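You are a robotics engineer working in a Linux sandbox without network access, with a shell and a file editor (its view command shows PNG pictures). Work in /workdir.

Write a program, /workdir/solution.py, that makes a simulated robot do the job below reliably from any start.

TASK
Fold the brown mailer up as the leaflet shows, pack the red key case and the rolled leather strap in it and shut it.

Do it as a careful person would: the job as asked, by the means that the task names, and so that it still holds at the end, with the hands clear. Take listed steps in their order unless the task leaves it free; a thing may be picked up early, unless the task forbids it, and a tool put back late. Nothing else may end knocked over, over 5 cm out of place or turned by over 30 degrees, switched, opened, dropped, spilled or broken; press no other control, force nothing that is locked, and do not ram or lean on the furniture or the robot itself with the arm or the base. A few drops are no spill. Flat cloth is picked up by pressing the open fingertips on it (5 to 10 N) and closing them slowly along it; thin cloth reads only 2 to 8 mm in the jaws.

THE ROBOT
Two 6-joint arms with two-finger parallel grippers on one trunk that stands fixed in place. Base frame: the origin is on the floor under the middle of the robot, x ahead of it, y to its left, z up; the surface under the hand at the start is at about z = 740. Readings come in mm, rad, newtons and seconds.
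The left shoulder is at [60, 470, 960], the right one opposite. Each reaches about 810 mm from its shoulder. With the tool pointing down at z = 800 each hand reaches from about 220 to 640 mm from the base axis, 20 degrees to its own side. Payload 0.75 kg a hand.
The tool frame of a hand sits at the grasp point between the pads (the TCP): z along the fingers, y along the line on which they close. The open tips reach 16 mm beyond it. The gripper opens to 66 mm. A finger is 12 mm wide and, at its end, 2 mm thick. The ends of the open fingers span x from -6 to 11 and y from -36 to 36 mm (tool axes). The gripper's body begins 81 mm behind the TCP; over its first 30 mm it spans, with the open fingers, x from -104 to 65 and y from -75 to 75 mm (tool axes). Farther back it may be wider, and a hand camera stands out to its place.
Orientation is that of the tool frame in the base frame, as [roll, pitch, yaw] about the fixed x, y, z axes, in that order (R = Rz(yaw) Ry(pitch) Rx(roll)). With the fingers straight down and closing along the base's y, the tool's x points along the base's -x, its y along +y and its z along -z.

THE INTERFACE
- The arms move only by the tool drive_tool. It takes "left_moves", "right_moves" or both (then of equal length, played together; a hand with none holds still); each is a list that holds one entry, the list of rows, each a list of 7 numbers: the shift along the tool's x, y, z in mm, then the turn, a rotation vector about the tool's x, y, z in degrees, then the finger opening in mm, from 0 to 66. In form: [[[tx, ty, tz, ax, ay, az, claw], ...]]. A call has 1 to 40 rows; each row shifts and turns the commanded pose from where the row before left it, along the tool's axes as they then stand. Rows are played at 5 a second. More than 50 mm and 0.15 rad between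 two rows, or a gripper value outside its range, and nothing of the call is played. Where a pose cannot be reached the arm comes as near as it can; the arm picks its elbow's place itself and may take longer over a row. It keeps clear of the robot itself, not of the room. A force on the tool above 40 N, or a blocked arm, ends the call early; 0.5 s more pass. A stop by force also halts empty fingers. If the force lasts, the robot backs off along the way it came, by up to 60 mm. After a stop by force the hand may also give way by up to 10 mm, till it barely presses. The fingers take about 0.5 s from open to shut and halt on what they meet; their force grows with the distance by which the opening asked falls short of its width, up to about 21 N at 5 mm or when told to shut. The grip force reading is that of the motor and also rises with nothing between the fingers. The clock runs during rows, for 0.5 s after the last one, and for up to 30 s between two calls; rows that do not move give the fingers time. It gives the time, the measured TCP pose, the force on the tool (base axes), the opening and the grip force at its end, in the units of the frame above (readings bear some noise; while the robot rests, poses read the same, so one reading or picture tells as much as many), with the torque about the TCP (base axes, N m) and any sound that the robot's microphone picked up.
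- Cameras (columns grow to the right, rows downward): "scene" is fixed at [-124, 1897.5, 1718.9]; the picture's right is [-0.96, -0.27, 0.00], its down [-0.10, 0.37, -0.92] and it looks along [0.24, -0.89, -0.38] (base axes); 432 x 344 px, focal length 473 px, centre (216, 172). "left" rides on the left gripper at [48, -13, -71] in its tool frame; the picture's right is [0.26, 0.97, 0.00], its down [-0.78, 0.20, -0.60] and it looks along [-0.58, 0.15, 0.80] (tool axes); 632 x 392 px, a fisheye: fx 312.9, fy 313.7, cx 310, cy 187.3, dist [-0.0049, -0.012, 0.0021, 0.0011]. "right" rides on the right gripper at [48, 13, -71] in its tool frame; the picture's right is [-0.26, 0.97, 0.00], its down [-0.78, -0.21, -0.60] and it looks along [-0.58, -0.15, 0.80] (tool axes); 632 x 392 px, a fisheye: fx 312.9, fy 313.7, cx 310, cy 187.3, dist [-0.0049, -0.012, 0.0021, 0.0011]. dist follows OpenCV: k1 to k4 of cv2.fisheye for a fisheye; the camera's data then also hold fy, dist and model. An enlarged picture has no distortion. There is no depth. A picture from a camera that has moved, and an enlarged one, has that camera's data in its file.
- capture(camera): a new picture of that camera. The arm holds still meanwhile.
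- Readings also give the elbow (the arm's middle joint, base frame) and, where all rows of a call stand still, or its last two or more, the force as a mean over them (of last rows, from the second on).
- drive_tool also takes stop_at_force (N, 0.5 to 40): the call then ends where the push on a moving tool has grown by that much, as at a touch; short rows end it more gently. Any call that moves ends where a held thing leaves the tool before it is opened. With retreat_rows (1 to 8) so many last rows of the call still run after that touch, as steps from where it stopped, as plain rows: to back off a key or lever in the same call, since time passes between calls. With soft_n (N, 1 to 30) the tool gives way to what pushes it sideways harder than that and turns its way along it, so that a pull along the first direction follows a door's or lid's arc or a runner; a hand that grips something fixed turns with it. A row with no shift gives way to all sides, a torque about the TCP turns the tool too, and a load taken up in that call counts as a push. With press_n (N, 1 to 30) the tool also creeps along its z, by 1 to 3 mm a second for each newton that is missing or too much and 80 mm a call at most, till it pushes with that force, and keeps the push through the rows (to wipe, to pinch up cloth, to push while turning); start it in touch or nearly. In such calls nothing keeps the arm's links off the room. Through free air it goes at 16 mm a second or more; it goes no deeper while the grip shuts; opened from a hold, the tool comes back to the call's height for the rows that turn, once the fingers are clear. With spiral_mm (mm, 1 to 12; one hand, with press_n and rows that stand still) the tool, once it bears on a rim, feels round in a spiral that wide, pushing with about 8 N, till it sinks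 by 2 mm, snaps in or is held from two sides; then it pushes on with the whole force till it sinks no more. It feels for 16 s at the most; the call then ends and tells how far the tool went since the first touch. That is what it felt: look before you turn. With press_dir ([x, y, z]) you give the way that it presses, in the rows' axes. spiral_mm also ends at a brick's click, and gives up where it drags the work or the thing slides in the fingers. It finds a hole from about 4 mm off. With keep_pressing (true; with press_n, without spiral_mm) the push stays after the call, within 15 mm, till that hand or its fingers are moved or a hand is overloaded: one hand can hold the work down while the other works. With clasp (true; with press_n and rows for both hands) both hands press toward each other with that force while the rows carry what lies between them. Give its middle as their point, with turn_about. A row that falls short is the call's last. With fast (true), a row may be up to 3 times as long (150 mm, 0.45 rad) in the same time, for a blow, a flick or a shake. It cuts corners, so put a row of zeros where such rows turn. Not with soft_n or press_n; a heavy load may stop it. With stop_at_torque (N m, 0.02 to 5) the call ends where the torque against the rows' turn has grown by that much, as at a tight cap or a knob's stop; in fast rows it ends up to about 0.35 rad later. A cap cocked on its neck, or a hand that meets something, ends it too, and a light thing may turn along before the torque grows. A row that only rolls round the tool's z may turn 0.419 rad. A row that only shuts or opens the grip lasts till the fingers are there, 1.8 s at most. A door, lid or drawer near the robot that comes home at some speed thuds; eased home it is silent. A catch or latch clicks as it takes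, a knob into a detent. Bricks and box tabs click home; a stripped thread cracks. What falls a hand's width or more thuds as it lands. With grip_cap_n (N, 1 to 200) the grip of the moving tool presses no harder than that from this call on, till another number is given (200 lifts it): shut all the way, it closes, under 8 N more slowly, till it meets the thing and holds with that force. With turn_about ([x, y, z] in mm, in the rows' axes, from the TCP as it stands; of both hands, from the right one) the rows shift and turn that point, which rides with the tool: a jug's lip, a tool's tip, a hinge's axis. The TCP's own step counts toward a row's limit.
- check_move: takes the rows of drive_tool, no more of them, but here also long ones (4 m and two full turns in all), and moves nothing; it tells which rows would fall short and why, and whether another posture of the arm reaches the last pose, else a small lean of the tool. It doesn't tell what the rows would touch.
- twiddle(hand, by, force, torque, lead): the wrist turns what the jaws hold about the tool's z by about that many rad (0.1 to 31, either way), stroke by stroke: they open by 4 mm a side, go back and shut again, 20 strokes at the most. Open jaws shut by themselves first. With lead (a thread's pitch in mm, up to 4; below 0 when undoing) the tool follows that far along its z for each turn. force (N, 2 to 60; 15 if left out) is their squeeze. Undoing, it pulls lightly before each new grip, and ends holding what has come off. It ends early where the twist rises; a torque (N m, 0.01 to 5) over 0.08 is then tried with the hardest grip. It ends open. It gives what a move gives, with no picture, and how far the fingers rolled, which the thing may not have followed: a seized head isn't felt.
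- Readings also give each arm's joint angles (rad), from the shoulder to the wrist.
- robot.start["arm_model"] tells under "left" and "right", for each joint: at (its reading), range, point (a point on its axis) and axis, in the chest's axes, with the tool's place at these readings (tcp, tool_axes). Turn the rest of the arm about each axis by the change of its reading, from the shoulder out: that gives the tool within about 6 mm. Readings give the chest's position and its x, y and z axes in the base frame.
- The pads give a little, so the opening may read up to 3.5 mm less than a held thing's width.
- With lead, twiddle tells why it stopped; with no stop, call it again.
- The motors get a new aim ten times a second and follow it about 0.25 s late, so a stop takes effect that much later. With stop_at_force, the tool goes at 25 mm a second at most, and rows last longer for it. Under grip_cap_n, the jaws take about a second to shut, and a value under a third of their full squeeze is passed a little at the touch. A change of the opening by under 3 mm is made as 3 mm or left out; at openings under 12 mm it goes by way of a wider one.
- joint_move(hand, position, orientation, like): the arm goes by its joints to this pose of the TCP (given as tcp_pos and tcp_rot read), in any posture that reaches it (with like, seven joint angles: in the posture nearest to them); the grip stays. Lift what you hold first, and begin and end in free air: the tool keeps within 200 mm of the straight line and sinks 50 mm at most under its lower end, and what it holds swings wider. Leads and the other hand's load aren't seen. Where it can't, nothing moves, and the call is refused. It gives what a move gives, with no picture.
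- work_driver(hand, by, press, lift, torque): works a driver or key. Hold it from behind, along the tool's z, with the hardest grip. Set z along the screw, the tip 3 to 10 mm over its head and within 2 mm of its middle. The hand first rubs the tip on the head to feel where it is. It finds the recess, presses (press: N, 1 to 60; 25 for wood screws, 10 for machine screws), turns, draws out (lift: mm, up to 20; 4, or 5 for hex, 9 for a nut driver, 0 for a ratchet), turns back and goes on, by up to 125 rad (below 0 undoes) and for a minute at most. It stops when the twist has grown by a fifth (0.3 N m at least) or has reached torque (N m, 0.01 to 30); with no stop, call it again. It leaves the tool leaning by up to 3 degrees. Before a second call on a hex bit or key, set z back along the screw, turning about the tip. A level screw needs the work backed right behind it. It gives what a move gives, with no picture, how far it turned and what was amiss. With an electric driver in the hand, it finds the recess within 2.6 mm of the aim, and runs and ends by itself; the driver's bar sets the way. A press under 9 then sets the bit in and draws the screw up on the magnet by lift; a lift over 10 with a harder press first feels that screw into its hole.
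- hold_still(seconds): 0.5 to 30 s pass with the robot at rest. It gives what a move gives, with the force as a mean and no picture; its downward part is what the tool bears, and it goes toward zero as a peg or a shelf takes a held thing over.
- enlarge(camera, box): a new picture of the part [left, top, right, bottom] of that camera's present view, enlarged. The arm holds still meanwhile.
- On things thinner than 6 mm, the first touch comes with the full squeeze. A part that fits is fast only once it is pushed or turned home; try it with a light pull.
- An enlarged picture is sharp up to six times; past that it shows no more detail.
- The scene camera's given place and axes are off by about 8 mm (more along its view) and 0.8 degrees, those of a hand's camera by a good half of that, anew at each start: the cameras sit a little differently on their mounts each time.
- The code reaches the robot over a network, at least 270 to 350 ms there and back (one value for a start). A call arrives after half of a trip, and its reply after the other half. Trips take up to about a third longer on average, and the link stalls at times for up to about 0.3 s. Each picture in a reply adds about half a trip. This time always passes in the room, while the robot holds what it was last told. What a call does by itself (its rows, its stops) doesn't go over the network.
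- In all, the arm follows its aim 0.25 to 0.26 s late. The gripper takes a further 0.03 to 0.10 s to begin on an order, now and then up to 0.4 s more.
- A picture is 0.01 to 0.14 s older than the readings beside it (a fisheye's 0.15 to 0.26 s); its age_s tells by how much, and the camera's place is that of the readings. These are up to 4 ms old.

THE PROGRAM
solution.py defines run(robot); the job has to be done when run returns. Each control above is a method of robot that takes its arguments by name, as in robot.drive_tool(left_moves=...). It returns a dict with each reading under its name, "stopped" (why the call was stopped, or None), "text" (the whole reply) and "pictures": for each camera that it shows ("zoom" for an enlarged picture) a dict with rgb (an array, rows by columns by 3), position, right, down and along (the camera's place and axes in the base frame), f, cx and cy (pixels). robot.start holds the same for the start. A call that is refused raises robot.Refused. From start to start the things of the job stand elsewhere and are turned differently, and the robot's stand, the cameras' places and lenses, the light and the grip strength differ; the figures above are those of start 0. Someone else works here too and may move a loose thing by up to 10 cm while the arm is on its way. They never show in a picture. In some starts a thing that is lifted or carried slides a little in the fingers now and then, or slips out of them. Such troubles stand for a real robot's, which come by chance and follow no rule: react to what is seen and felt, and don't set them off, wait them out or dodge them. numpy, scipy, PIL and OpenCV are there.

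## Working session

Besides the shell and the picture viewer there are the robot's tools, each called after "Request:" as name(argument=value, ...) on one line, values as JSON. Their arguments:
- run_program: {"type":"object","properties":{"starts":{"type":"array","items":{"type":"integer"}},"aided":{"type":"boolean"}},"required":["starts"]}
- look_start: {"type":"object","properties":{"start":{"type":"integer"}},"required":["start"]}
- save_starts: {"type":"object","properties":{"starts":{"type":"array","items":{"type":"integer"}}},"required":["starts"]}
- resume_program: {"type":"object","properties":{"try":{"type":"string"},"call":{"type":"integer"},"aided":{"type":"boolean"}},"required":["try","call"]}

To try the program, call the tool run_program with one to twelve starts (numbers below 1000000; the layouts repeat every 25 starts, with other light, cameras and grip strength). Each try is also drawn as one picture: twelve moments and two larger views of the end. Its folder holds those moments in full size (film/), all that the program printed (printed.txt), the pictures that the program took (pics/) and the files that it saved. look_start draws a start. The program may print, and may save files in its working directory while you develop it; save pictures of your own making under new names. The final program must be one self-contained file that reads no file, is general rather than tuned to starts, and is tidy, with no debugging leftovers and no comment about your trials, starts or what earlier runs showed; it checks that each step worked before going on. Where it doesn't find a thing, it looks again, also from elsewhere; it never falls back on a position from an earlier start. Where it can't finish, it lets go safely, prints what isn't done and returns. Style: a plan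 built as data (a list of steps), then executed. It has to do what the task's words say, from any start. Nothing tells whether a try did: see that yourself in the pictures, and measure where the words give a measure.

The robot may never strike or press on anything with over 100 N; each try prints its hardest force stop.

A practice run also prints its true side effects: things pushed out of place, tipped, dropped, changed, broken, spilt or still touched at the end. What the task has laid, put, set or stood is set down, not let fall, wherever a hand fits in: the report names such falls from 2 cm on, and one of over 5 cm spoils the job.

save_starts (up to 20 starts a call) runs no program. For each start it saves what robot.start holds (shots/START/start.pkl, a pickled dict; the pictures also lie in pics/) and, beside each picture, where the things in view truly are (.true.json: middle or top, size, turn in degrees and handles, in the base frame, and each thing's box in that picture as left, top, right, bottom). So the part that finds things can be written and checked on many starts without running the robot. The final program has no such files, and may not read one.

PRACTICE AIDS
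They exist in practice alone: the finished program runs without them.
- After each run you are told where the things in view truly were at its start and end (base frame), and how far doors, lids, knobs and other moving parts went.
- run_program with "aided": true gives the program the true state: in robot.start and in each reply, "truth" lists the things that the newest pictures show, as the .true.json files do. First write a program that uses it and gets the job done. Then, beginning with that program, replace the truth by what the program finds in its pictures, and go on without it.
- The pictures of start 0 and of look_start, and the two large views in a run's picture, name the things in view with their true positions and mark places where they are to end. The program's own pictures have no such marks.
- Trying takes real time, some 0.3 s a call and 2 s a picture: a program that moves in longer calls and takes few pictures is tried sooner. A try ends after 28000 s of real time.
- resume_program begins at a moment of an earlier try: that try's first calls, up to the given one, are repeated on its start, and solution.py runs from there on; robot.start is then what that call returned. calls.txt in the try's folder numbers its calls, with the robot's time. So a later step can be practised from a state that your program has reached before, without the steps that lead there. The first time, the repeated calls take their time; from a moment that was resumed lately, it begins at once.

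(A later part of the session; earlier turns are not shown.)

```bash
cd /workdir && ls && wc -l core.py model.py vis.py see.py moves.py job.py main.py && cat mk.sh && cat core.py
```

```text
an1.py
an2.py
an3.py
an4.py
an5.py
cfg.py
core.py
dev.py
dev2.py
ds.py
e0.py
e1.py
job.py
job0.py
k1.py
k10.py
k2.py
k3.py
k4.py
k5.py
k6.py
k7.py
k8.py
k9.py
kin.py
l1.py
l2.py
lg.sh
loc.py
lq.sh
main.py
mk.sh
model.py
mont.py
moves.py
old
pics
r1.py
r2.py
r3.py
runs
see.py
see0.py
shots
solution.py
start0
t_j.py
tt.py
tt2.py
tt3.py
tv.py
v1.py
vis.py
x1.py
  378 core.py
   67 model.py
  224 vis.py
  152 see.py
  345 moves.py
  227 job.py
   14 main.py
 1407 total
#!/bin/bash
cd /workdir; cat core.py model.py vis.py see.py moves.py job.py dev2.py "$@" > solution.py; python3 -c "import solution"
import contextlib
import functools
import itertools
import re
from typing import Callable, NamedTuple

import cv2
import numpy as np
from scipy.optimize import least_squares
from scipy.spatial.transform import Rotation as Rot

TABLE = 740.0                      # height of the work top
HANDS = ('left', 'right')
SIDE = {'left': 1, 'right': -1}
OTHER = {'left': 'right', 'right': 'left'}
TIP = 16.0                         # the fingertips' reach beyond the TCP


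class Trouble(Exception):
    """A step did not work, and could not be put right."""


# ---------------------------------------------------------------- geometry

def cos(deg):
    return np.cos(np.radians(deg))


def sin(deg):
    return np.sin(np.radians(deg))


def rx(deg):
    c, s = cos(deg), sin(deg)
    return np.array([[1, 0, 0], [0, c, -s], [0, s, c]])


def ry(deg):
    c, s = cos(deg), sin(deg)
    return np.array([[c, 0, s], [0, 1, 0], [-s, 0, c]])


def rz(deg):
    c, s = cos(deg), sin(deg)
    return np.array([[c, -s, 0], [s, c, 0], [0, 0, 1]])


def turn(vec):
    """Rotation matrix of a rotation vector in degrees."""
    return Rot.from_rotvec(vec, degrees=True).as_matrix()


def turn_of(R):
    """Rotation vector in degrees of a rotation matrix."""
    return Rot.from_matrix(R).as_rotvec(degrees=True)


def frame(pos=(0, 0, 0), R=np.eye(3)):
    T = np.eye(4)
    T[:3, :3], T[:3, 3] = R, pos
    return T


def inv(T):
    return frame(-T[:3, :3].T @ T[:3, 3], T[:3, :3].T)


def about(point, R):
    return frame(point - R @ point, R)


def carry(T, points):
    return np.asarray(points, float) @ T[:3, :3].T + T[:3, 3]


def between(A, B, t):
    return frame(A[:3, 3] + t * (B[:3, 3] - A[:3, 3]), A[:3, :3] @ turn(t * turn_of(A[:3, :3].T @ B[:3, :3])))


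def strides(A, B, pace):
    """In how many rows a hand goes from one pose to another, at this pace in mm a row."""
    angle = np.linalg.norm(turn_of(A[:3, :3].T @ B[:3, :3]))
    return int(np.ceil(max(1, np.linalg.norm((B - A)[:3, 3]) / pace, angle / min(6.5, pace / 2.5)) - 1e-6))


def portions(n):
    return np.arange(1, n + 1) / n


def heading(T):
    return np.degrees(np.arctan2(T[1, 0], T[0, 0]))


def wrap(deg, period=360):
    return (deg + period / 2) % period - period / 2


def aim(azimuth, tilt, spin=0):
    """Tool axes: fingers tilted from straight down towards an azimuth; spin 0 has the hand camera underneath."""
    return rz(azimuth) @ ry(-tilt) @ rz(spin) @ np.diag([-1.0, 1.0, -1.0])


# ---------------------------------------------------------------- the arms

class Arm:
    """One arm: its kinematics, the errors of its readings and the pose that it was last told.

    All poses are those of the point between the fingertips, with the tool's axes."""
    FLANGE = np.array([[0.0, 0, 1], [0, 1, 0], [-1, 0, 0]])
    MOTORS = np.eye(6) + np.outer(np.eye(6)[2], np.eye(6)[1])       # the forearm dips with the upper arm's lean

    def __init__(self, hand, start):
        self.hand = hand
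        model = start['arm_model'][hand]
        points = np.array(model['point'], float)
        self.shoulder = points[1] + start['chest position']
        self.upper = np.linalg.norm(points[3] - points[1])
        self.fore = np.linalg.norm(points[5] - points[3])
        self.wrist = np.linalg.norm(model['tcp'] - points[5]) + TIP
        self.offsets = np.zeros(6)          # true joint angles less read ones, degrees
        self.shift = np.zeros(3)            # true place of the shoulder less the read one
        self.mount = np.zeros(6)            # the camera's shift (mm) and turn (degrees) on its mount
        axes = Rot.from_matrix(np.array(model['tool_axes']).T).as_matrix()
        self.told = frame(np.add(model['tcp'], start['chest position']) + TIP * axes[:, 2], axes)
        self.joints = self.solve(self.told, self.posture(start))
        self.drift = np.zeros(6)            # which way each motor last turned, -1 to 1
        self.trim = np.zeros(6)             # what has to be added to the motors' aim to get them there
        self.aimed = self.joints
        self.width = float(start[hand + '_width'])

    @property
    def goal(self):
        """The true pose that the hand was last sent to."""
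        return frame(self.shift) @ self.place(self.joints + self.offsets)

    def read(self, reply):
        R = Rot.from_euler('xyz', reply[self.hand + '_tcp_rot']).as_matrix()
        return frame(reply[self.hand + '_tcp_pos'] + TIP * R[:, 2], R)

    def posture(self, reply):
        j = np.degrees(reply[self.hand + '_joint angles'])
        return np.array([0, 0, 0, -SIDE[self.hand] * j[4], j[5], -SIDE[self.hand] * j[6]])

    def place(self, q):
        """Pose at joint angles: waist, upper arm's lean, forearm's dip, and the wrist's roll, pitch and roll."""
        waist = rz(q[0])
        fore = waist @ ry(q[2])
        R = fore @ rx(q[3]) @ ry(q[4]) @ rx(q[5]) @ self.FLANGE
        return frame(self.shoulder + self.upper * (waist @ ry(q[1]))[:, 2] + self.fore * fore[:, 0]
                     + self.wrist * R[:, 2], R)

    def stretch(self, T):
        return np.linalg.norm(T[:3, 3] - self.wrist * T[:3, 2] - self.shoulder)

    def solve(self, T, near):
        """Joint angles at a pose, in the wrist posture nearest to the given angles."""
        w = T[:3, 3] - self.wrist * T[:3, 2] - self.shoulder
        a, b = self.upper, self.fore
        d = min(np.linalg.norm(w), a + b - 1e-3)
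        waist = np.degrees(np.arctan2(w[1], w[0]))
        rise = np.degrees(np.arctan2(w[2], np.hypot(w[0], w[1])))
        lean = 90 - rise - np.degrees(np.arccos((a * a + d * d - b * b) / (2 * a * d)))
        dip = np.degrees(np.arccos((b * b + d * d - a * a) / (2 * b * d))) - rise
        M = (rz(waist) @ ry(dip)).T @ T[:3, :3] @ self.FLANGE.T
        roll, pitch, spin = np.degrees([np.arctan2(M[1, 0], -M[2, 0]), np.arccos(np.clip(M[0, 0], -1, 1)),
                                        np.arctan2(M[0, 1], M[0, 2])])
        both = [np.array([waist, lean, dip, roll, pitch, spin]),
                np.array([waist, lean, dip, roll + 180, -pitch, spin + 180])]
        for q in both:
            q[3:] = near[3:] + wrap(q[3:] - near[3:])
        return min(both, key=lambda q: np.abs(q - near)[3:].sum())

    @staticmethod
    def margin(q):
        """By how many degrees joint angles lie within the arm's ranges, short of a straight elbow."""
        elbow = 90 + q[2] - q[1]
        return min(79 - q[1], elbow - 16, 160 - elbow, 174 - abs(q[3]), q[4] + 102, 123 - q[4], 174 - abs(q[5]))

    def true(self, T):
        """Where the hand truly is when it reads T."""
        return frame(self.shift) @ self.place(self.solve(T, self.joints) + self.offsets)

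    def reach(self, T, near):
        """The joint readings at which the hand truly is at T."""
        return self.solve(frame(-self.shift) @ T, near + self.offsets) - self.offsets

    def posture_for(self, poses):
        """The joint readings at the first of these poses from which the arm gets through all of them most easily."""
        dense = [between(A, B, t) for A, B in zip(poses, poses[1:]) for t in portions(strides(A, B, 40))]
        nears = itertools.product([0], [0], [0], (-120, 0, 120), (-60, 60), (-120, 0, 120))
        firsts = {tuple(q.round()): q for q in (self.reach(poses[0], np.array(near, float)) for near in nears)}
        choices = []
        for first in firsts.values():
            way = [first]
            for T in dense if self.margin(first) > 0 else []:
                way.append(self.reach(T, way[-1]))
            effort = np.abs(first - self.joints)[3:].sum() / 4 + 20 * (first[4] * self.joints[4] < 0)
            choices.append((40 * min(4, *map(self.margin, way)) - effort, first))
        return max(choices, key=lambda c: c[0])[1]

    def swing(self, start, end, t):
        """Joint readings part of the way between two sets: the wrist turns evenly, and the fingertips go straight."""
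        q = start + t * (end - start)
        tip = (1 - t) * self.place(start)[:3, 3] + t * self.place(end)[:3, 3]
        for _ in range(6):
            here = self.place(q)[:3, 3]
            rates = np.column_stack([self.place(q + step)[:3, 3] - here for step in np.eye(6)[:3]])
            q[:3] += np.clip(np.linalg.solve(rates, tip - here), -10, 10)
        return q

    def small_step(self, p, q):
        step = inv(self.place(p)) @ self.place(q)
        return np.linalg.norm(step[:3, 3]) < 36 and np.linalg.norm(turn_of(step[:3, :3])) < 7 and np.abs(q - p).max() < 12

    def approach(self, stop):
        """Three even steps from here to a stop."""
        return [(self.joints + t * (stop[0] - self.joints), stop[1]) for t in (1 / 3, 2 / 3, 1)]

    def command(self, joints):
        """The pose to tell the arm so that it comes to these readings, against its sag and its friction."""
        T = self.place(joints)
        lever = np.linalg.norm((T[:3, 3] - 150 * T[:3, 2] - self.shoulder)[:2])
        forearm = lever - self.upper * np.sin(np.radians(joints[1]))
        outward = T[:2, 2] @ rz(joints[0])[:2, 0]
        sag = np.array([0, 0.0017 * (lever - 430), 0.0021 * (forearm - 250), 0, -0.46 * outward, 0])
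        slack = np.array([0.15, 0.16 + 0.0013 * lever, 0.4, 0.14, 0.14, 0.14])
        aimed = joints + self.MOTORS @ (self.trim - sag)
        self.drift = np.clip(self.drift + np.linalg.solve(self.MOTORS, aimed - self.aimed) / 0.1, -1, 1)
        self.aimed, self.joints = aimed, joints
        return self.place(aimed + self.MOTORS @ (slack * self.drift))

    def row_to(self, joints, width):
        """The row that takes the arm to these readings, or as far as a row may."""
        tcp = frame((0, 0, -TIP))
        step = inv(self.told @ tcp) @ self.command(joints) @ tcp
        shift, rotation = step[:3, 3], turn_of(step[:3, :3])
        row = np.r_[shift, rotation] / max(1, np.linalg.norm(shift) / 49, np.linalg.norm(rotation) / 8.4)
        self.told, self.width = self.told @ tcp @ frame(row[:3], turn(row[3:])) @ inv(tcp), float(width)
        return [*row.tolist(), self.width]


class Rig:
    """The robot, driven by true poses."""

    def __init__(self, robot):
        self.robot = robot
        self.reply = robot.start
        self.clicks = 0
        self.arms = {h: Arm(h, robot.start) for h in HANDS}
        self.accepted = {h: arm.told for h, arm in self.arms.items()}

    def where(self, hand):
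        arm = self.arms[hand]
        return arm.true(arm.read(self.reply))

    def call(self, control, hands, **arguments):
        """Uses a control that moves these hands, and counts the clicks that are heard."""
        try:
            self.reply = control(**arguments)
        except self.robot.Refused as refusal:
            for h in hands:
                self.resync(h, self.accepted[h])
            raise Trouble('the move was refused: %s' % refusal) from None
        self.accepted = {h: arm.told for h, arm in self.arms.items()}
        self.clicks += sum(line.count('click') for line in self.reply['text'].split('\n') if line.startswith('heard'))

    def follow(self, paths, pace=25.0, rest=1):
        """Takes the hands along their paths, lists of (pose, opening) that are played together."""
        stops = {h: [(self.arms[h].joints, self.arms[h].width)] for h in paths}
        last = {h: self.arms[h].goal for h in paths}
        for k in range(max(map(len, paths.values()))):
            legs = {h: (last[h], *path[min(k, len(path) - 1)]) for h, path in paths.items()}
            n = max(strides(A, B, pace) for A, B, _ in legs.values())
            for h, (A, B, width) in legs.items():
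                for t in portions(n):
                    stops[h].append((self.arms[h].reach(between(A, B, t), stops[h][-1][0]), width))
                last[h] = B
        self.play({h: s[1:] for h, s in stops.items()}, rest)

    def travel(self, paths):
        """Takes the hands straight to the start of their paths, in a posture that suits the whole of them."""
        ends = {h: self.arms[h].posture_for([T for T, _ in path]) for h, path in paths.items()}
        for n in (1, 2, 4, 6, 9, 13, 18, 25, 34, 46, 62, 85):
            ways = {h: [self.arms[h].swing(self.arms[h].joints, end, i / n) for i in range(n + 1)] for h, end in ends.items()}
            if all(self.arms[h].small_step(p, q) for h, way in ways.items() for p, q in zip(way, way[1:])):
                break
        stops = {h: [(q, paths[h][0][1]) for q in way[1:]] for h, way in ways.items()}
        for h, way in stops.items():
            bend = np.sign(ends[h][4])
            if bend * self.arms[h].joints[4] < 0:
                self.play({h: [stop for stop in way if bend * stop[0][4] < -12]}, 1)
                stops[h] = [stop for stop in way[:-1] if bend * stop[0][4] > 12] + way[-1:]
                self.go_by_joints(h, stops[h][0][0])
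        self.play(stops, 1)

    def go_by_joints(self, hand, joints):
        """Unlike rows, this takes the wrist through its straight position, and tells the arm its pose outright."""
        arm = self.arms[hand]
        arm.told = arm.command(joints)
        wrist = np.radians(joints[3:]) * (-SIDE[hand], 1, -SIDE[hand])
        self.call(self.robot.joint_move, [hand], hand=hand, position=carry(arm.told, (0, 0, -TIP)).tolist(),
                  orientation=Rot.from_matrix(arm.told[:3, :3]).as_euler('xyz').tolist(),
                  like=[*map(float, self.reply[hand + '_joint angles'][:4]), *wrist.tolist()])
        if self.reply['stopped']:
            self.resync(hand)
            raise Trouble('the arm was stopped: ' + self.reply['stopped'])

    def play(self, stops, rest):
        """Drives the arms through lists of (joint readings, opening)."""
        for h, way in stops.items():
            for joints, _ in way:
                if Arm.margin(joints) < 0:
                    raise Trouble('the %s hand cannot reach %s, joints %s' % (h, self.arms[h].place(joints)[:3, 3].round(), joints.round()))
        while any(stops.values()):
            count = 40 - rest
            length = max(map(len, stops.values()))
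            stops = {h: way + way[-1:] * (length - len(way)) for h, way in stops.items()}
            rows = {h: [self.arms[h].row_to(*stop) for stop in way[:count]] for h, way in stops.items()}
            lists = {h + '_moves': [r + [[0.0] * 6 + r[-1][6:]] * rest] for h, r in rows.items()}
            self.call(self.robot.drive_tool, stops, **lists)
            why = self.reply['stopped'] or ('out of reach' if 'out of reach' in self.reply['text'] else None)
            if why:
                row = re.search(r'row (\d+).*left the tool', self.reply['text'])
                emptied = any(way[0][1] == 0 and self.reply[h + '_width'] < 1 for h, way in stops.items())
                self.recover(stops)
                if emptied or not row:
                    raise Trouble('the arm was stopped: ' + why)
                count = min(int(row.group(1)), *map(len, rows.values())) - 1
                stops = {h: self.arms[h].approach(way[count]) + way[count + 1:] for h, way in stops.items()}
            else:
                stops = {h: way[count:] for h, way in stops.items()}

    def learn(self, hands, gain=0.4):
        """Takes note of how far hands that stand in free air are off their goal."""
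        for h in hands:
            arm = self.arms[h]
            miss = np.linalg.solve(arm.MOTORS, arm.joints - arm.solve(arm.read(self.reply), arm.joints))
            if abs(arm.joints[4]) < 25:
                miss[3] = miss[5] = 0
            arm.trim = np.clip(arm.trim + gain * miss, -1.5, 1.5)

    def true_up(self, *hands):
        """Corrects hands that stand in free air until they read their goal."""
        for _ in range(3):
            off = [h for h in hands if np.linalg.norm((self.where(h) - self.arms[h].goal)[:3, 3]) > 1.5]
            self.learn(off, 0.7)
            if off:
                self.follow({h: [(self.arms[h].goal, self.arms[h].width)] for h in off})

    def push_on(self, *hands):
        """Takes hands that bear on the work on sideways, until they read their goal."""
        goals = {h: self.arms[h].goal for h in hands}
        for _ in range(3):
            misses = {h: (goals[h] - self.where(h))[:3, 3] * (1, 1, 0) for h in hands}
            if max(map(np.linalg.norm, misses.values())) > 2.5:
                self.follow({h: [(frame(misses[h]) @ self.arms[h].goal, self.arms[h].width)] for h in hands}, 6)

    def resync(self, hand, told=None):
        """Goes on from where a hand has stopped."""
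        arm = self.arms[hand]
        read = arm.read(self.reply)
        arm.told = self.accepted[hand] = read if told is None else told
        arm.aimed = arm.joints = arm.solve(read, arm.posture(self.reply))
        arm.drift = np.zeros(6)

    def recover(self, hands):
        """A stop leaves the pose that the arms are told unknown; this tells them to stay where they are."""
        for h in hands:
            self.resync(h)
        for h in hands:
            for _ in range(3):
                with contextlib.suppress(Trouble):
                    self.go_by_joints(h, self.arms[h].joints)
                    break

    def picture(self, hand):
        return View(self.robot.capture(camera=hand)['pictures'][hand], self.arms[hand])
```

```bash
cd /workdir && cat model.py vis.py
```

```text
# ---------------------------------------------------------------- the mailer

def mirrored(outline):
    return outline + [(u, -v) for u, v in outline[::-1]]


def blank():
    """The panels of the flat blank: parent, a point of the crease, the way outward from it, and the outline (u, v)."""
    panels = {'floor': (None, (0, 0), (1, 0), mirrored([(-54, 88.3), (54, 88.3)])),
              'front': ('floor', (-54, 0), (-1, 0), mirrored([(-106, 0.1), (-109.2, 7.8), (-117, 11), (-117, 86), (-54, 86)])),
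              'back': ('floor', (54, 0), (1, 0), mirrored([(54, 86), (117.1, 86)])),
              'lid': ('back', (117.1, 0), (1, 0), mirrored([(117.1, 78), (222.5, 78)])),
              'flap': ('lid', (221.4, 0), (1, 0), mirrored([(221.4, 72.5), (259, 72.5), (266.7, 71), (273.1, 66.6),
                                                          (277.5, 60.2), (279, 52.5)]))}
    ear = [(57.5, 85), (57.5, 131), (61, 135), (99.5, 135), (113, 110), (115.5, 85)]
    halves = {'front ear': ('front', 85, [(-u, v) for u, v in ear]),
              'back ear': ('back', 85, ear),
              'wing': ('lid', 77.3, [(119.5, 77.3), (123, 92), (126, 98), (137, 112), (150, 123), (165, 131.5),
                                     (197, 131.5), (215.5, 77.3)]),
              'outer': ('floor', 88.3, [(-55.3, 88.3), (-55.3, 152.5), (55.3, 152.5), (55.3, 88.3)]),
              'top': ('outer', 151.3, [(-51, 151.3), (-51, 158.1), (51, 158.1), (51, 151.3)]),
              'inner': ('top', 158.1, [(-51, 158.1), (-48.5, 219.8), (48.5, 219.8), (51, 158.1)])}
    for hand, s in SIDE.items():
        for name, (parent, crease, outline) in halves.items():
            parent = hand + ' ' + parent if parent in halves else parent
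            panels[hand + ' ' + name] = (parent, (0, s * crease), (0, s), [(u, s * v) for u, v in outline])
    return panels


PANELS = blank()
CREASES = tuple(PANELS)[1:]        # each is named after the panel that it carries
CARD = 3.0                         # the card's thickness
TOWARDS = {'back': 1, 'front': -1}
ROLL = ('outer', 'top', 'inner')   # the panels of a side


def folded(angles):
    """Where each panel of the flat blank goes, in the mailer's frame, at these crease angles."""
    moved = {'floor': np.eye(4)}
    for name, (parent, crease, outward, _) in list(PANELS.items())[1:]:
        angle = angles.get(name, 0)
        moved[name] = moved[parent] @ about((*crease, CARD / 2), ry(-outward[0] * angle) if outward[0] else rx(outward[1] * angle))
    return moved


class Thing(NamedTuple):
    name: str
    hand: str
    length: float
    width: float
    height: float
    corner: float                  # the radius of its corners
    coloured: float                # how far down from its top it has its colour
    redness: tuple                 # the range of (red - green) / red
    grip: float                    # how far above its underside the fingertips take it
    aside: float                   # how far to its hand's side it is to lie in the mailer

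    @property
    def holds(self):
        """The range in which the opening reads while the jaws hold it."""
        return self.width - 6, self.width + 4


CASE = Thing('key case', 'right', 85, 46, 16, 5, 15, (0.4, 1.1), 6, 37)
STRAP = Thing('leather strap', 'left', 54, 54, 22, 27, 3, (0.17, 0.5), 8, 32)
THINGS = (CASE, STRAP)

# ---------------------------------------------------------------- pictures

def camera_mount(hand):
    s = SIDE[hand]
    right, along = np.array([0.2564 * s, 0.9666, 0]), np.array([-0.5767, 0.153 * s, 0.8025])
    R = Rot.from_matrix(np.column_stack([right, np.cross(along, right), along])).as_matrix()
    return frame((48, -12.7 * s, -71.3 - TIP), R)


def on_table(points):
    """Which points lie over the part of the table that the hands reach."""
    x, y = points[..., 0], points[..., 1]
    return (170 < x) & (x < 630) & (-590 < y) & (y < 490)


class View:
    """A picture of a hand camera, with its colours set right by the grey of the table."""

    def __init__(self, picture, arm):
        self.lens = picture
        self.arm = arm
        self.mount = camera_mount(arm.hand)
        axes = np.column_stack([picture[k] for k in ('right', 'down', 'along')])
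        read = frame(picture['position'], Rot.from_matrix(axes).as_matrix()) @ inv(self.mount)
        self.joints = arm.solve(read, arm.joints)
        rgb = cv2.GaussianBlur(picture['rgb'].astype(np.float32), (0, 0), 0.7) + 1
        self.rays = self.directions(np.stack(np.meshgrid(*map(np.arange, rgb.shape[1::-1])), -1))
        bright = rgb.mean(-1) > 0.6 * np.percentile(rgb.mean(-1), 85)
        table = rgb[bright & on_table(self.ground(TABLE))]
        warmth = table[:, 0] / table[:, 2]
        self.rgb = rgb * (160 / np.median(table[warmth <= np.percentile(warmth, 40)], 0))
        red, green, blue = np.moveaxis(self.rgb, -1, 0)
        self.light = self.rgb.mean(-1)
        dark = ((self.light < 62) & (red - blue < 9)).astype(np.uint8)
        self.hidden = cv2.dilate(cv2.morphologyEx(dark, cv2.MORPH_OPEN, np.ones((7, 7))), np.ones((5, 5))) > 0
        self.warm = np.where(self.hidden, np.nan, red - blue)
        self.card = np.clip((self.warm - np.interp(self.light, (40, 100, 165, 255), (9, 18, 22, 80))) / 8, -1, 1)

    def pose(self, errors=None):
        """The camera's true pose, given the arm's errors."""
        e = np.r_[self.arm.offsets, self.arm.shift, self.arm.mount] if errors is None else errors
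        return frame(e[6:9]) @ self.arm.place(self.joints + e[:6]) @ self.mount @ frame(e[9:12], turn(e[12:]))

    def pixels(self, X):
        """Projects points given in the camera's frame."""
        c = self.lens
        r = np.hypot(X[..., 0], X[..., 1]) + 1e-9
        a = np.arctan2(r, X[..., 2])
        s = a * np.polyval([*c['dist'][::-1], 1], a * a) / r
        return np.stack([c['cx'] + c['f'] * X[..., 0] * s, c['cy'] + c['fy'] * X[..., 1] * s], -1)

    def directions(self, pixels):
        """The rays of pixels, in the camera's frame."""
        c = self.lens
        xy = (pixels - (c['cx'], c['cy'])) / (c['f'], c['fy'])
        r = np.linalg.norm(xy, axis=-1, keepdims=True) + 1e-9
        a = np.linspace(0, 1.6, 200)
        a = np.interp(r, a * np.polyval([*c['dist'][::-1], 1], a * a), a)
        return np.float32(np.concatenate([xy * np.sin(a) / r, np.cos(a)], -1))

    def ground(self, height):
        """Where each pixel's ray meets a level plane."""
        eye = self.pose()
        rays = self.rays @ eye[:3, :3].T
        return eye[:3, 3] + rays * ((height - eye[2, 3]) / np.minimum(rays[..., 2:], -0.01))


def sample(image, pixels):
    flat = pixels.reshape(-1, pixels.shape[-2], 2).astype(np.float32)
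    out = cv2.remap(image, flat[..., 0], flat[..., 1], cv2.INTER_LINEAR, borderValue=[np.nan] * 3)
    return out.reshape(pixels.shape[:-1] + image.shape[2:])


def look_pose(hand, target, distance, R):
    """The hand's pose, with axes R, that shows the target just above the fingertips in its picture."""
    mount = camera_mount(hand)
    ray = mount[:3, :3] @ [0, -0.2, 0.98]
    return frame(target - R @ (mount[:3, 3] + distance * ray), R)


# ---------------------------------------------------------------- the flat blank

RIM = [[(-106, 0), (-107.5, 5.5), (-111.5, 9.5), (-117, 11), (-117, 86), (-115.5, 86), (-113, 110), (-99.5, 135),
        (-61, 135)],
       [(-55.3, 137), (-55.3, 152.5), (-51, 152.5), (-48.5, 219.8), (-39, 219.8)], [(-18, 219.8), (18, 219.8)],
       [(39, 219.8), (48.5, 219.8), (51, 152.5), (55.3, 152.5), (55.3, 137)],
       [(61, 135), (99.5, 135), (113, 110), (115, 92)],
       [(123, 92), (126, 98), (137, 112), (150, 123), (165, 131.5), (197, 131.5), (215.5, 78), (222.5, 78),
        (222.5, 72.5), (259, 72.5), (266.7, 71), (273.1, 66.6), (277.5, 60.2), (279, 52.5), (279, 0)]]


def rim_points():
    points, normals = [], []
    for line in RIM:
        for a, b in zip(np.array(line[:-1], float), np.array(line[1:], float)):
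            length = np.linalg.norm(b - a)
            n, t = max(1, int(length / 5)), (b - a) / length
            for p in a + np.outer((np.arange(n) + 0.5) / n, b - a):
                for s in (1, -1):
                    points.append([p[0], s * p[1], 3])
                    normals.append([-t[1], s * t[0], 0])
    return np.array(points), np.array(normals)


RIM_POINTS, RIM_NORMALS = rim_points()


def rim_score(view, T, margin):
    """How well the blank at pose(s) T in the camera's frame has card just inside its rim and none outside."""
    def at(points):
        return sample(view.card, view.pixels(np.einsum('...ij,pj->...pi', T[..., :3, :3], points) + T[..., None, :3, 3]))
    inside = at(RIM_POINTS - margin * RIM_NORMALS)
    return np.nansum(inside - at(RIM_POINTS + margin * RIM_NORMALS), -1) + 0.3 * np.nansum(inside, -1)


def search_blank(view):
    """The blank's rough pose in the base frame."""
    eye = inv(view.pose())
    best = frame((350, -50, TABLE))
    for reach, stride, swing, notch, margin in ((190, 15, 72, 8, 14), (20, 5, 8, 2, 7)):
        shifts = np.arange(-reach, reach + 1, stride)
        found = []
        for yaw in heading(best) + np.arange(-swing, swing + 1, notch):
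            poses = np.array([frame(best[:3, 3] + (x, y, 0), rz(yaw)) for x in shifts for y in shifts])
            scores = rim_score(view, eye @ poses, margin)
            found.append((scores.max(), poses[scores.argmax()]))
        best = max(found, key=lambda f: f[0])[1]
    return best


def fit_blank(view, guess, swing):
    """The flat blank's pose in the camera's frame, from its rim; None if the picture doesn't show it."""
    T = inv(view.pose()) @ guess
    angles = np.arange(-swing, swing + 0.1)
    poses = np.array([frame(R=turn((a, b, c))) @ T for a in angles for b in angles for c in (-swing / 2, 0, swing / 2)])
    T = poses[rim_score(view, poses, 4).argmax()]
    along = np.cross(RIM_NORMALS, [0, 0, 1])
    for radius in (14, 10, 6, 4, 3, 3):
        here = view.pixels(carry(T, RIM_POINTS))
        normal = (view.pixels(carry(T, RIM_POINTS + along)) - here) @ [[0, 1], [-1, 0]]
        outward = view.pixels(carry(T, RIM_POINTS + RIM_NORMALS)) - here
        normal *= (np.sign((normal * outward).sum(1)) / np.linalg.norm(normal, axis=1))[:, None]
        spots = np.arange(-radius - 1, radius + 1.1, 0.5)
        profile = sample(view.warm, here[:, None] + spots[None, :, None] * normal[:, None])
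        drop, spots = profile[:, :-4] - profile[:, 4:], spots[2:-2]
        seen = ~np.isnan(drop).any(1)
        drop = np.nan_to_num(drop)
        weight = np.clip(drop - 0.6 * drop.max(1)[:, None], 0, None) * (abs(spots - spots[drop.argmax(1)][:, None]) < 2.1)
        edge = here + ((weight @ spots) / (weight.sum(1) + 1e-9))[:, None] * normal
        good = seen & (drop.max(1) > 8)
        if good.sum() < 40:
            return None

        def misses(x):
            moved = frame(x[:3], turn(x[3:] / 5)) @ T
            return ((view.pixels(carry(moved, RIM_POINTS[good])) - edge[good]) * normal[good]).sum(1)
        fit = least_squares(misses, np.zeros(6), loss='cauchy', f_scale=max(0.6, radius / 6))
        T = frame(fit.x[:3], turn(fit.x[3:] / 5)) @ T
    return T if (abs(fit.fun) < 1).sum() > max(40, 0.7 * seen.sum()) else None


def calibrate(arms, sightings, box):
    """Fits the arms' errors and the blank's pose to sightings (view, blank in the camera's frame)."""
    spread = np.array([0.7, 0.7, 0.7, 3, 3, 3, 8, 4, 4, 4, 4, 4, 0.4, 0.4, 0.4])

    def unpack(x):
        return (frame(box[:3, 3] + (x[0], x[1], 0), rz(heading(box) + x[2])),
                {h: x[3 + 15 * k:18 + 15 * k] for k, h in enumerate(HANDS)})

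    def misses(x):
        pose, errors = unpack(x)
        out = [errors[h] / spread for h in HANDS]
        for view, seen in sightings:
            model = inv(view.pose(errors[view.arm.hand])) @ pose
            middle = carry(inv(seen), (0, 0, 0.8 * np.linalg.norm(seen[:3, 3])))
            out += [(carry(model, middle) - carry(seen, middle)) / 0.5, turn_of(model[:3, :3] @ seen[:3, :3].T) / 0.15]
        return np.concatenate(out)
    x = np.concatenate([np.zeros(3)] + [np.r_[arms[h].offsets, arms[h].shift, arms[h].mount] for h in HANDS])
    fit = least_squares(misses, x, loss='soft_l1', f_scale=3)
    pose, errors = unpack(fit.x)
    for h in HANDS:
        arms[h].offsets, arms[h].shift, arms[h].mount = np.split(errors[h], [6, 9])
    return pose, np.sqrt(np.mean(fit.fun[30:] ** 2))


# Views of the blank: azimuth from the arm's own, tilt, spin, distance, and the point looked at (u, v to the hand's side)
SURVEY = [(0, 0, 0, 300, (50, 30)), (0, 5, 75, 260, (50, 60)), (0, 30, 80, 240, (60, 60)), (35, 30, 60, 230, (60, 60)),
          (30, 25, -10, 230, (20, 50)), (0, 28, -70, 230, (40, 60)), (-35, 30, -70, 240, (40, 60)),
          (0, -5, -50, 230, (40, 110))]


def park_pose(hand):
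    return frame((300, 300 * SIDE[hand], 950), aim(-40 * SIDE[hand], 0))


def survey(rig):
    """Finds the flat blank, and learns the arms' errors from pictures of it; begins anew if they don't agree."""
    rig.follow({h: [(park_pose(h), 66)] for h in HANDS}, pace=40)
    box = frame((350, -100, TABLE))
    for _ in range(3):
        sightings, misfit = [], np.inf
        for hand in HANDS[::-1]:
            arm, s = rig.arms[hand], SIDE[hand]
            for azimuth, tilt, spin, distance, (u, v) in SURVEY:
                target = carry(box, (u, s * v, 0))
                own = np.degrees(np.arctan2(*(target - arm.shoulder)[1::-1]))
                pose = look_pose(hand, target, distance, aim(own - s * azimuth, tilt, s * spin))
                while arm.stretch(pose) > 585:
                    pose[:2, 3] -= 5 * rz(own)[:2, 0]
                rig.follow({hand: [(pose, 66)]}, pace=40, rest=2)
                rig.learn([hand])
                view = rig.picture(hand)
                seen = fit_blank(view, box, 7) if sightings else None
                if seen is None:
                    seen = fit_blank(view, search_blank(view), 4)
                if seen is not None:
                    sightings.append((view, seen))
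                    box, misfit = calibrate(rig.arms, sightings, box)
            rig.follow({hand: [(park_pose(hand), 66)]}, pace=40)
        survey.info = misfit, sightings
        if misfit < 1.3 and len(sightings) > 1.5 * len(SURVEY):
            return box
    raise Trouble('cannot find the flat blank')
```

```bash
cd /workdir && cat see.py job.py main.py
```

```text
# ---------------------------------------------------------------- fitting shapes to pictures

class Solid:
    """An upright convex prism, as the planes that bound it."""

    def __init__(self, outline, height):
        corners = cv2.convexHull(np.float32(outline))[:, 0].astype(float)
        sides = (np.roll(corners, -1, 0) - corners) @ [[0, -1], [1, 0]]
        self.normals = np.vstack([np.c_[sides, np.zeros(len(sides))], [[0, 0, 1], [0, 0, -1]]])
        self.offsets = np.r_[(sides * corners).sum(1), height, 0]
        middle, radius = cv2.minEnclosingCircle(np.float32(corners))
        self.middle, self.radius = np.array([*middle, height / 2]), np.hypot(radius, height / 2)

    def hits(self, T, rays):
        """Which rays from the origin meet the solid at pose T, and how far out."""
        middle = carry(T, self.middle)
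        near = np.flatnonzero(np.float32(middle) @ rays > np.sqrt(max(0, middle @ middle - self.radius ** 2)))
        normals = self.normals @ T[:3, :3].T
        along = np.float32(normals) @ rays.take(near, 1) + np.float32(1e-9)
        depth = np.float32(self.offsets + normals @ T[:3, 3])[:, None] / along
        enter = (depth * (along < 0)).max(0)
        hit = enter < np.where(along > 0, depth, np.inf).min(0)
        return near[hit], enter[hit]


class Sight:
    """Every so many pixels of a view, with how well each has the colour that is sought (-1 to 1)."""

    def __init__(self, view, colour, stride):
        colour = colour[::stride, ::stride]
        seen = ~np.isnan(colour)
        self.eye, self.stride = inv(view.pose()), stride
        self.rays = view.rays[::stride, ::stride][seen].T.copy()
        self.colour = colour[seen].astype(float)
        number = np.where(colour > 0, np.cumsum(seen).reshape(seen.shape) - 1, -1)
        pairs = np.hstack([[number[1:].ravel(), number[:-1].ravel()], [number[:, 1:].ravel(), number[:, :-1].ravel()]])
        self.pairs = pairs[:, pairs.min(0) >= 0]
        shade = np.log(view.light[::stride, ::stride][seen])[self.pairs]
        self.edges = np.minimum(abs(shade[0] - shade[1]), 0.25) / 0.25 - 0.3
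        self.hits = functools.lru_cache(64)(self.cast)

    def cast(self, solid, pose):
        return solid.hits(self.eye @ np.frombuffer(pose).reshape(4, 4), self.rays)

    def owners(self, parts):
        """For each pixel the number of the (solid, pose) that it shows, or 0."""
        nearest, owner = np.full(len(self.colour), np.inf, np.float32), np.zeros(len(self.colour), int)
        for k, (solid, T) in enumerate(parts, 1):
            pixels, depth = self.hits(solid, T.tobytes())
            nearer = depth < nearest[pixels]
            nearest[pixels[nearer]], owner[pixels[nearer]] = depth[nearer], k
        return owner

    def score(self, parts):
        """High where the parts cover the colour and nothing else, and the shade changes from one to the next."""
        owner = self.owners(parts)
        a, b = owner[self.pairs]
        return self.stride ** 2 * (self.colour @ (owner > 0) + 1.5 * self.edges @ ((a != b) & (a * b > 0)))

    def cover(self, parts):
        """The share of the parts' pixels that have the colour."""
        colour = self.colour[self.owners(parts) > 0]
        return (colour > 0).sum() / (len(colour) + 5)


def climb(score, state, names, steps):
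    """Changes the named entries of a state by ever smaller steps, as long as the score gains."""
    best = score(state)
    for step in steps:
        for _ in range(12):
            start = state
            for name, sign in itertools.product(names, (1, -1)):
                trial = {**state, name: state[name] + sign * step * UNITS.get(name, 2)}
                if (value := score(trial)) > best:
                    state, best = trial, value
            if state is start:
                break
            trial = {name: 2 * state[name] - start[name] for name in state}
            if (value := score(trial)) > best:
                state, best = trial, value
    return state


UNITS = {'x': 1, 'y': 1, 'yaw': 0.5, 'back': 0.5, 'lid': 0.7, 'front': 1, 'left outer': 1, 'right outer': 1}
PLACE = ('x', 'y', 'yaw')
SOLIDS = {name: Solid(panel[3], CARD) for name, panel in PANELS.items()}


def pose_of(state, z=TABLE):
    return frame((state['x'], state['y'], z), rz(state['yaw']))


def mailer_parts(state):
    pose = pose_of(state)
    return [(SOLIDS[name], pose @ T) for name, T in folded(state).items()]


def fit_mailer(views, guesses, worked):
    """The mailer's place and crease angles, from guesses at them and the names of the creases that were worked on;
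    None if what fits best is not card all over."""
    def scorer(stride, guess):
        def score(state):
            parts = mailer_parts(state)
            return sum(sight.score(parts) for sight in sights[stride]) - sum(abs(state[c] - guess[c]) for c in CREASES)
        return score
    sights = {stride: [Sight(view, view.card, stride) for view in views] for stride in (2, 5)}
    found = []
    for guess in guesses:
        score = scorer(5, guess)
        state = climb(score, guess, PLACE, (16, 6))
        state = climb(score, state, (*PLACE, *worked), (6, 2))
        for name in worked:
            state = max([state] + [{**state, name: angle} for angle in range(0, 121, 8)], key=score)
        found.append((score(state), state, guess))
    _, state, guess = max(found, key=lambda f: f[0])
    standing = [wall for wall in TOWARDS if state[wall] > 20 and wall not in worked]
    state = climb(scorer(2, guess), state, (*PLACE, *worked, *standing), (2, 1, 0.4))
    cover = min(sight.cover(mailer_parts(state)) for sight in sights[2])
    fit_mailer.cover = cover
    return state if cover > 0.9 else None


def find_thing(view, thing, mailer):
    """Where a thing lies on the table or on the mailer's floor, as x, y and yaw; None if the view doesn't show it."""
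    panel = np.uint8(Sight(view, view.light, 1).owners(mailer_parts(mailer))).reshape(view.light.shape)
    panel = cv2.dilate(panel, np.ones((5, 5)))
    red, green, _ = np.moveaxis(cv2.GaussianBlur(view.rgb, (0, 0), 1.2), -1, 0)
    redness, (low, high) = (red - green) / (red + 3), thing.redness
    colour = np.minimum(redness - low - 0.11 * (panel == 1), high - redness) / 0.05
    colour = np.where(view.hidden | (panel > 1), np.nan, np.clip(np.minimum(colour, (150 - view.light) / 20), -1, 1))
    ground = view.ground(TABLE + thing.height)
    area = abs(np.cross(*np.gradient(ground, axis=(0, 1)))[..., 2]) * on_table(ground)
    blobs = cv2.connectedComponents(cv2.morphologyEx(np.uint8(colour > 0), cv2.MORPH_OPEN, np.ones((5, 5))))[1]
    sizes = np.bincount(blobs.ravel(), (area * (blobs > 0)).ravel())
    if sizes.max() < 0.25 * thing.length * thing.width:
        return None
    x, y, _ = np.average(ground, (0, 1), (area * (blobs == sizes.argmax()))[..., None] * np.ones(3))
    sight = Sight(view, colour, 1)
    solid = Solid([(np.sign(cos(a)) * (thing.length / 2 - thing.corner) + thing.corner * cos(a),
                    np.sign(sin(a)) * (thing.width / 2 - thing.corner) + thing.corner * sin(a))
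                   for a in range(9, 360, 18)], thing.coloured)

    def parts(state):
        return [(solid, pose_of(state, TABLE + thing.height - thing.coloured))]

    def score(state):
        return sight.score(parts(state))
    state = max(({'x': x, 'y': y, 'yaw': yaw} for yaw in range(0, 180, 10)), key=score)
    state = climb(score, state, PLACE, (4, 2, 1, 0.4))
    find_thing.cover = (sight.cover(parts(state)), sizes.max() / thing.length / thing.width)
    return state if sight.cover(parts(state)) > 0.5 else None

# ---------------------------------------------------------------- the plan
# The state holds the mailer's place, the angles of its creases, the clicks heard at each side's tabs, and whether
# each thing lies inside.

class Step(NamedTuple):
    name: str
    moves: Callable                # makes the moves from the state as it is
    gives: dict                    # the ranges in which entries of the state have to lie afterwards
    goal: float = 0                # how far ahead of the robot the step takes the mailer
    needs: 'Step' = None           # what has to hold before each try
    tries: int = 3
    renews: 'Step' = None          # what is done again after a try that failed
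    mishap: dict = None            # how the creases lie when a try fails


LANE = -15                         # how far to the left the mailer is worked on
ANY = (-180, 180)


def square(x):
    return Step('lay the blank square', lambda s: drag_blank(s['x'] - x, s['y'] - LANE, s['yaw'], s['back'] < 15),
                {'x': (x - 12, x + 22), 'y': (LANE - 20, LANE + 20), 'yaw': (-7, 7)}, x, tries=5)


NEAR = Step('bring the mailer near', lambda s: shift_box('left' if s['y'] > LANE else 'right', s['back']),
            {'x': (368, 398), 'y': (LANE - 12, LANE + 18), 'yaw': (-6, 6)}, 382, tries=4)


def wall_steps(wall, x):
    ears = {hand: '%s %s ear' % (hand, wall) for hand in HANDS}
    lifts = [Step('lift the ' + ear, lambda s, hand=hand: lift_ear(hand, wall), {ear: (28, 60)}, needs=square(x), tries=5)
             for hand, ear in ears.items()]
    return lifts + [Step('raise the %s wall' % wall, lambda s: raise_wall(wall, s[wall]),
                         {wall: (66, 100), **dict.fromkeys(ears.values(), ANY)}, 432, square(x))]


def ear_step(hand):
    ears = {wall: '%s %s ear' % (hand, wall) for wall in TOWARDS}
    return Step('fold in the %s ears' % hand, lambda s: fold_ears(hand, [w for w in ears if s[ears[w]] < 80], s),
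                dict.fromkeys(ears.values(), (80, 110)), 425, square(425))


def side_steps(hand):
    creases = [hand + ' ' + panel for panel in ROLL]
    stands = dict(zip(creases, ((83, 97), (55, 110), (60, 130))))
    sprung = dict(zip(creases, (51, 44, 67)))
    roll = Step('roll the %s side over its ears' % hand, lambda s: roll_side(hand, s),
                {**stands, hand + ' clicks': ANY}, needs=NEAR, tries=4, mishap=sprung)
    return [roll, Step('press the %s side home' % hand, lambda s: press_side(hand),
                       {**stands, hand + ' clicks': (2, np.inf)}, renews=roll, mishap=sprung)]


def pack_step(thing):
    return Step('pack the ' + thing.name, lambda s: pick_up(thing) + put_in(thing), {thing.name: (1, 1)}, needs=NEAR, tries=6)


WINGS = ('left wing', 'right wing')
HIDDEN, AJAR = (30, 150), {'lid': 45, 'flap': 60}
TUCK = Step('tuck in the flap', lambda s: tuck_flap('right', s['lid'] + s['back'] - 90), {'lid': (70, 98), 'flap': HIDDEN},
            tries=5, mishap=AJAR)
PLAN = [*wall_steps('back', 322), *wall_steps('front', 432),
        ear_step('right'), ear_step('left'),
        *side_steps('left'), *side_steps('right'),
        pack_step(CASE), pack_step(STRAP),
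        Step('crease the flap', lambda s: crease_flap('left', s['back'], s['flap']), {'flap': (46, 78)}, needs=NEAR),
        Step('crease the wings', lambda s: twist_wings(s['back'], {h: s[h + ' wing'] for h in HANDS}),
             dict.fromkeys(WINGS, (38, 72)), 375),
        Step('fold in the wings', lambda s: squeeze_wings(s['back']), dict.fromkeys(WINGS, (84, 108))),
        TUCK,
        Step('press the lid home', lambda s: press_lid('right'), {'lid': (87, 98), 'flap': HIDDEN}, needs=TUCK, mishap=AJAR)]


# ---------------------------------------------------------------- doing it

MIRROR = np.diag([1.0, -1, 1, 1])
WATCH_POSTS = [Move(both([(look_pose('right', np.array([-15.0, -15, 25]), distance, aim(azimuth, tilt)), 66)]),
                    kind='travel', on='expected') for distance, azimuth, tilt in ((385, 70, 28), (450, 80, 15))]


def placed(base, hand, path):
    M = MIRROR if hand == 'left' else np.eye(4)
    return [(base @ M @ T @ M, opening) for T, opening in path]


class Job:
    """Carries out steps, and keeps track of the state."""

    def __init__(self, rig):
        self.rig = rig
        self.frames = {'table': frame((0, 0, TABLE))}
        self.state = dict.fromkeys([*CREASES, 'left clicks', 'right clicks', CASE.name, STRAP.name], 0)

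    def begin(self):
        box = self.frames['mailer'] = survey(self.rig)
        self.state.update(x=box[0, 3], y=box[1, 3], yaw=heading(box))

    def meets(self, step):
        return all(low <= self.state[name] <= high for name, (low, high) in step.gives.items())

    def do(self, step):
        for attempt in range(step.tries):
            if step.needs and not self.meets(step.needs):
                self.do(step.needs)
            if step.renews and attempt:
                self.do(step.renews)
            self.frames['goal'] = frame((step.goal, LANE, TABLE))
            self.rig.clicks = 0
            try:
                self.perform(step.moves(self.state))
            except Trouble as trouble:
                print('%s: %s' % (step.name, trouble))
                self.let_go()
            self.look(step)
            if self.meets(step):
                return
        raise Trouble('cannot ' + step.name)

    def perform(self, moves):
        for k, move in enumerate(moves):
            if isinstance(move, Look):
                self.seek(*move)
                continue
            if move.kind == 'travel':
                self.rig.travel({h: self.ahead(h, moves[k:]) for h in move.paths})
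            else:
                self.rig.follow({h: placed(self.frames[move.on], h, path) for h, path in move.paths.items()}, move.pace)
            if move.kind == 'exact':
                self.rig.true_up(*move.paths)
            if move.kind == 'firm':
                self.rig.push_on(*move.paths)
            self.done(k, move)
            for hand in move.paths if move.holds else ():
                opening = self.rig.reply[hand + '_width']
                if not move.holds[0] <= opening <= move.holds[1]:
                    raise Trouble('the %s jaws read %.1f mm' % (hand, opening))

    def ahead(self, hand, moves):
        """A hand's stops up to its next travel."""
        own = [move for move in moves if isinstance(move, Move) and hand in move.paths]
        own = own[:1] + list(itertools.takewhile(lambda move: move.kind != 'travel', own[1:]))
        return [at for move in own for at in placed(self.frames[move.on], hand, move.paths[hand])]

    def look(self, step):
        """Sees from the watch posts what a step has come to."""
        before = self.state
        worked = [name for name in step.gives if name in CREASES]
        hoped = {**before, **{name: np.mean(step.gives[name]) for name in worked}}
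        if step.goal:
            hoped.update(x=step.goal, y=LANE, yaw=0)
        guesses = [hoped, before] + ([{**before, **step.mishap}] if step.mishap else [])
        shifted = [{**guess, 'x': guess['x'] + x, 'y': guess['y'] + y, 'yaw': yaw} for guess in guesses
                   for x, y, yaw in itertools.product((-50, 50), (-50, 50), (-20, 20))]
        self.frames['expected'] = frame((hoped['x'], hoped['y'], TABLE))
        for post in WATCH_POSTS:
            self.perform([post])
            views = [self.rig.picture(h) for h in HANDS]
            state = fit_mailer(views, guesses, worked) or fit_mailer(views, shifted, worked)
            self.seen(views, state)
            if state:
                break
        else:
            raise Trouble('cannot find the mailer')
        self.state, self.frames['mailer'] = state, pose_of(state)
        for name in step.gives:
            if name.endswith('clicks'):
                state[name] += self.rig.clicks
        for thing in THINGS:
            if thing.name in step.gives:
                state[thing.name] = int(any(self.inside(find_thing(view, thing, state)) for view in views))

    def inside(self, place):
        if not place:
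            return False
        u, v, _ = (inv(self.frames['mailer']) @ pose_of(place))[:3, 3]
        return abs(u) < 50 and abs(v) < 80

    def seek(self, thing, posts):
        """Finds a thing on the table and chooses the way round in which to take it, or makes sure of it."""
        for post in posts or [None]:
            self.perform([post] if post else [])
            view = self.rig.picture(thing.hand)
            place = find_thing(view, thing, self.state)
            self.seen([view], place, thing)
            if place and not self.inside(place):
                break
        else:
            raise Trouble('cannot see the %s on the table' % thing.name)
        symmetry = 45 if thing.length == thing.width else 180
        if posts:
            ways = [pose_of({**place, 'yaw': place['yaw'] + more}) for more in range(0, 360, symmetry)]
            self.frames[thing.name] = max(ways, key=lambda pose: self.ease(thing, pose))
            return
        was = self.frames[thing.name]
        turned = wrap(place['yaw'] - heading(was), 180) if symmetry == 180 else 0
        now = pose_of({**place, 'yaw': heading(was) + turned})
        if np.linalg.norm((now - was)[:3, 3]) > 15 or abs(turned) > 15:
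            raise Trouble('the %s is not where it was' % thing.name)
        self.frames[thing.name] = now

    def ease(self, thing, pose):
        """How well a way of taking a thing suits the arm's joints and keeps the hand off the mailer and the stand."""
        arm = self.rig.arms[thing.hand]
        poses = [T for T, _ in placed(pose, thing.hand, [jaws_on(thing, 0, 0, z) for z in (90, 0)])]
        high = arm.posture_for(poses)
        margin = min(min(Arm.margin(q), abs(q[4]) - 8) for q in (high, arm.reach(poses[1], high)))
        cramped = pose[0, 3] < 345 and pose[0, 0] > 0.55
        return min(margin, 15) / 5 + cos(heading(pose) + 45 * SIDE[thing.hand]) - 5 * cramped

    def let_go(self):
        """Puts back a thing that is held aloft; opens the jaws a little and draws the hands back along their fingers."""
        rig = self.rig
        for _ in range(3):
            try:
                for thing in THINGS:
                    here, (least, most) = rig.where(thing.hand), thing.holds
                    held = rig.arms[thing.hand].width == 0 and least <= rig.reply[thing.hand + '_width'] <= most
                    if held and thing.name in self.frames and here[2, 3] > TABLE + 22:
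                        rig.follow({thing.hand: [(frame((0, 0, max(0, TABLE + 100 - here[2, 3]))) @ here, 0)]}, 15)
                        self.perform(put_back(thing))
                stops = {h: (rig.where(h), min(66, rig.reply[h + '_width'] + 32)) for h in HANDS}
                low = {h: [at] * 3 + [backed(at, 90)] for h, at in stops.items() if at[0][2, 3] < TABLE + 200}
                if low:
                    rig.follow(low, 15)
                return
            except Trouble as trouble:
                print('letting go: %s' % trouble)


def run(robot):
    job = Job(Rig(robot))
    remaining = list(PLAN)
    try:
        job.begin()
        while remaining:
            job.do(remaining[0])
            remaining.pop(0)
        print('The mailer is folded, packed and shut.')
    except Trouble as trouble:
        job.let_go()
        print('Stopped: %s. Not done: %s.' % (trouble, '; '.join(step.name for step in remaining)))
```

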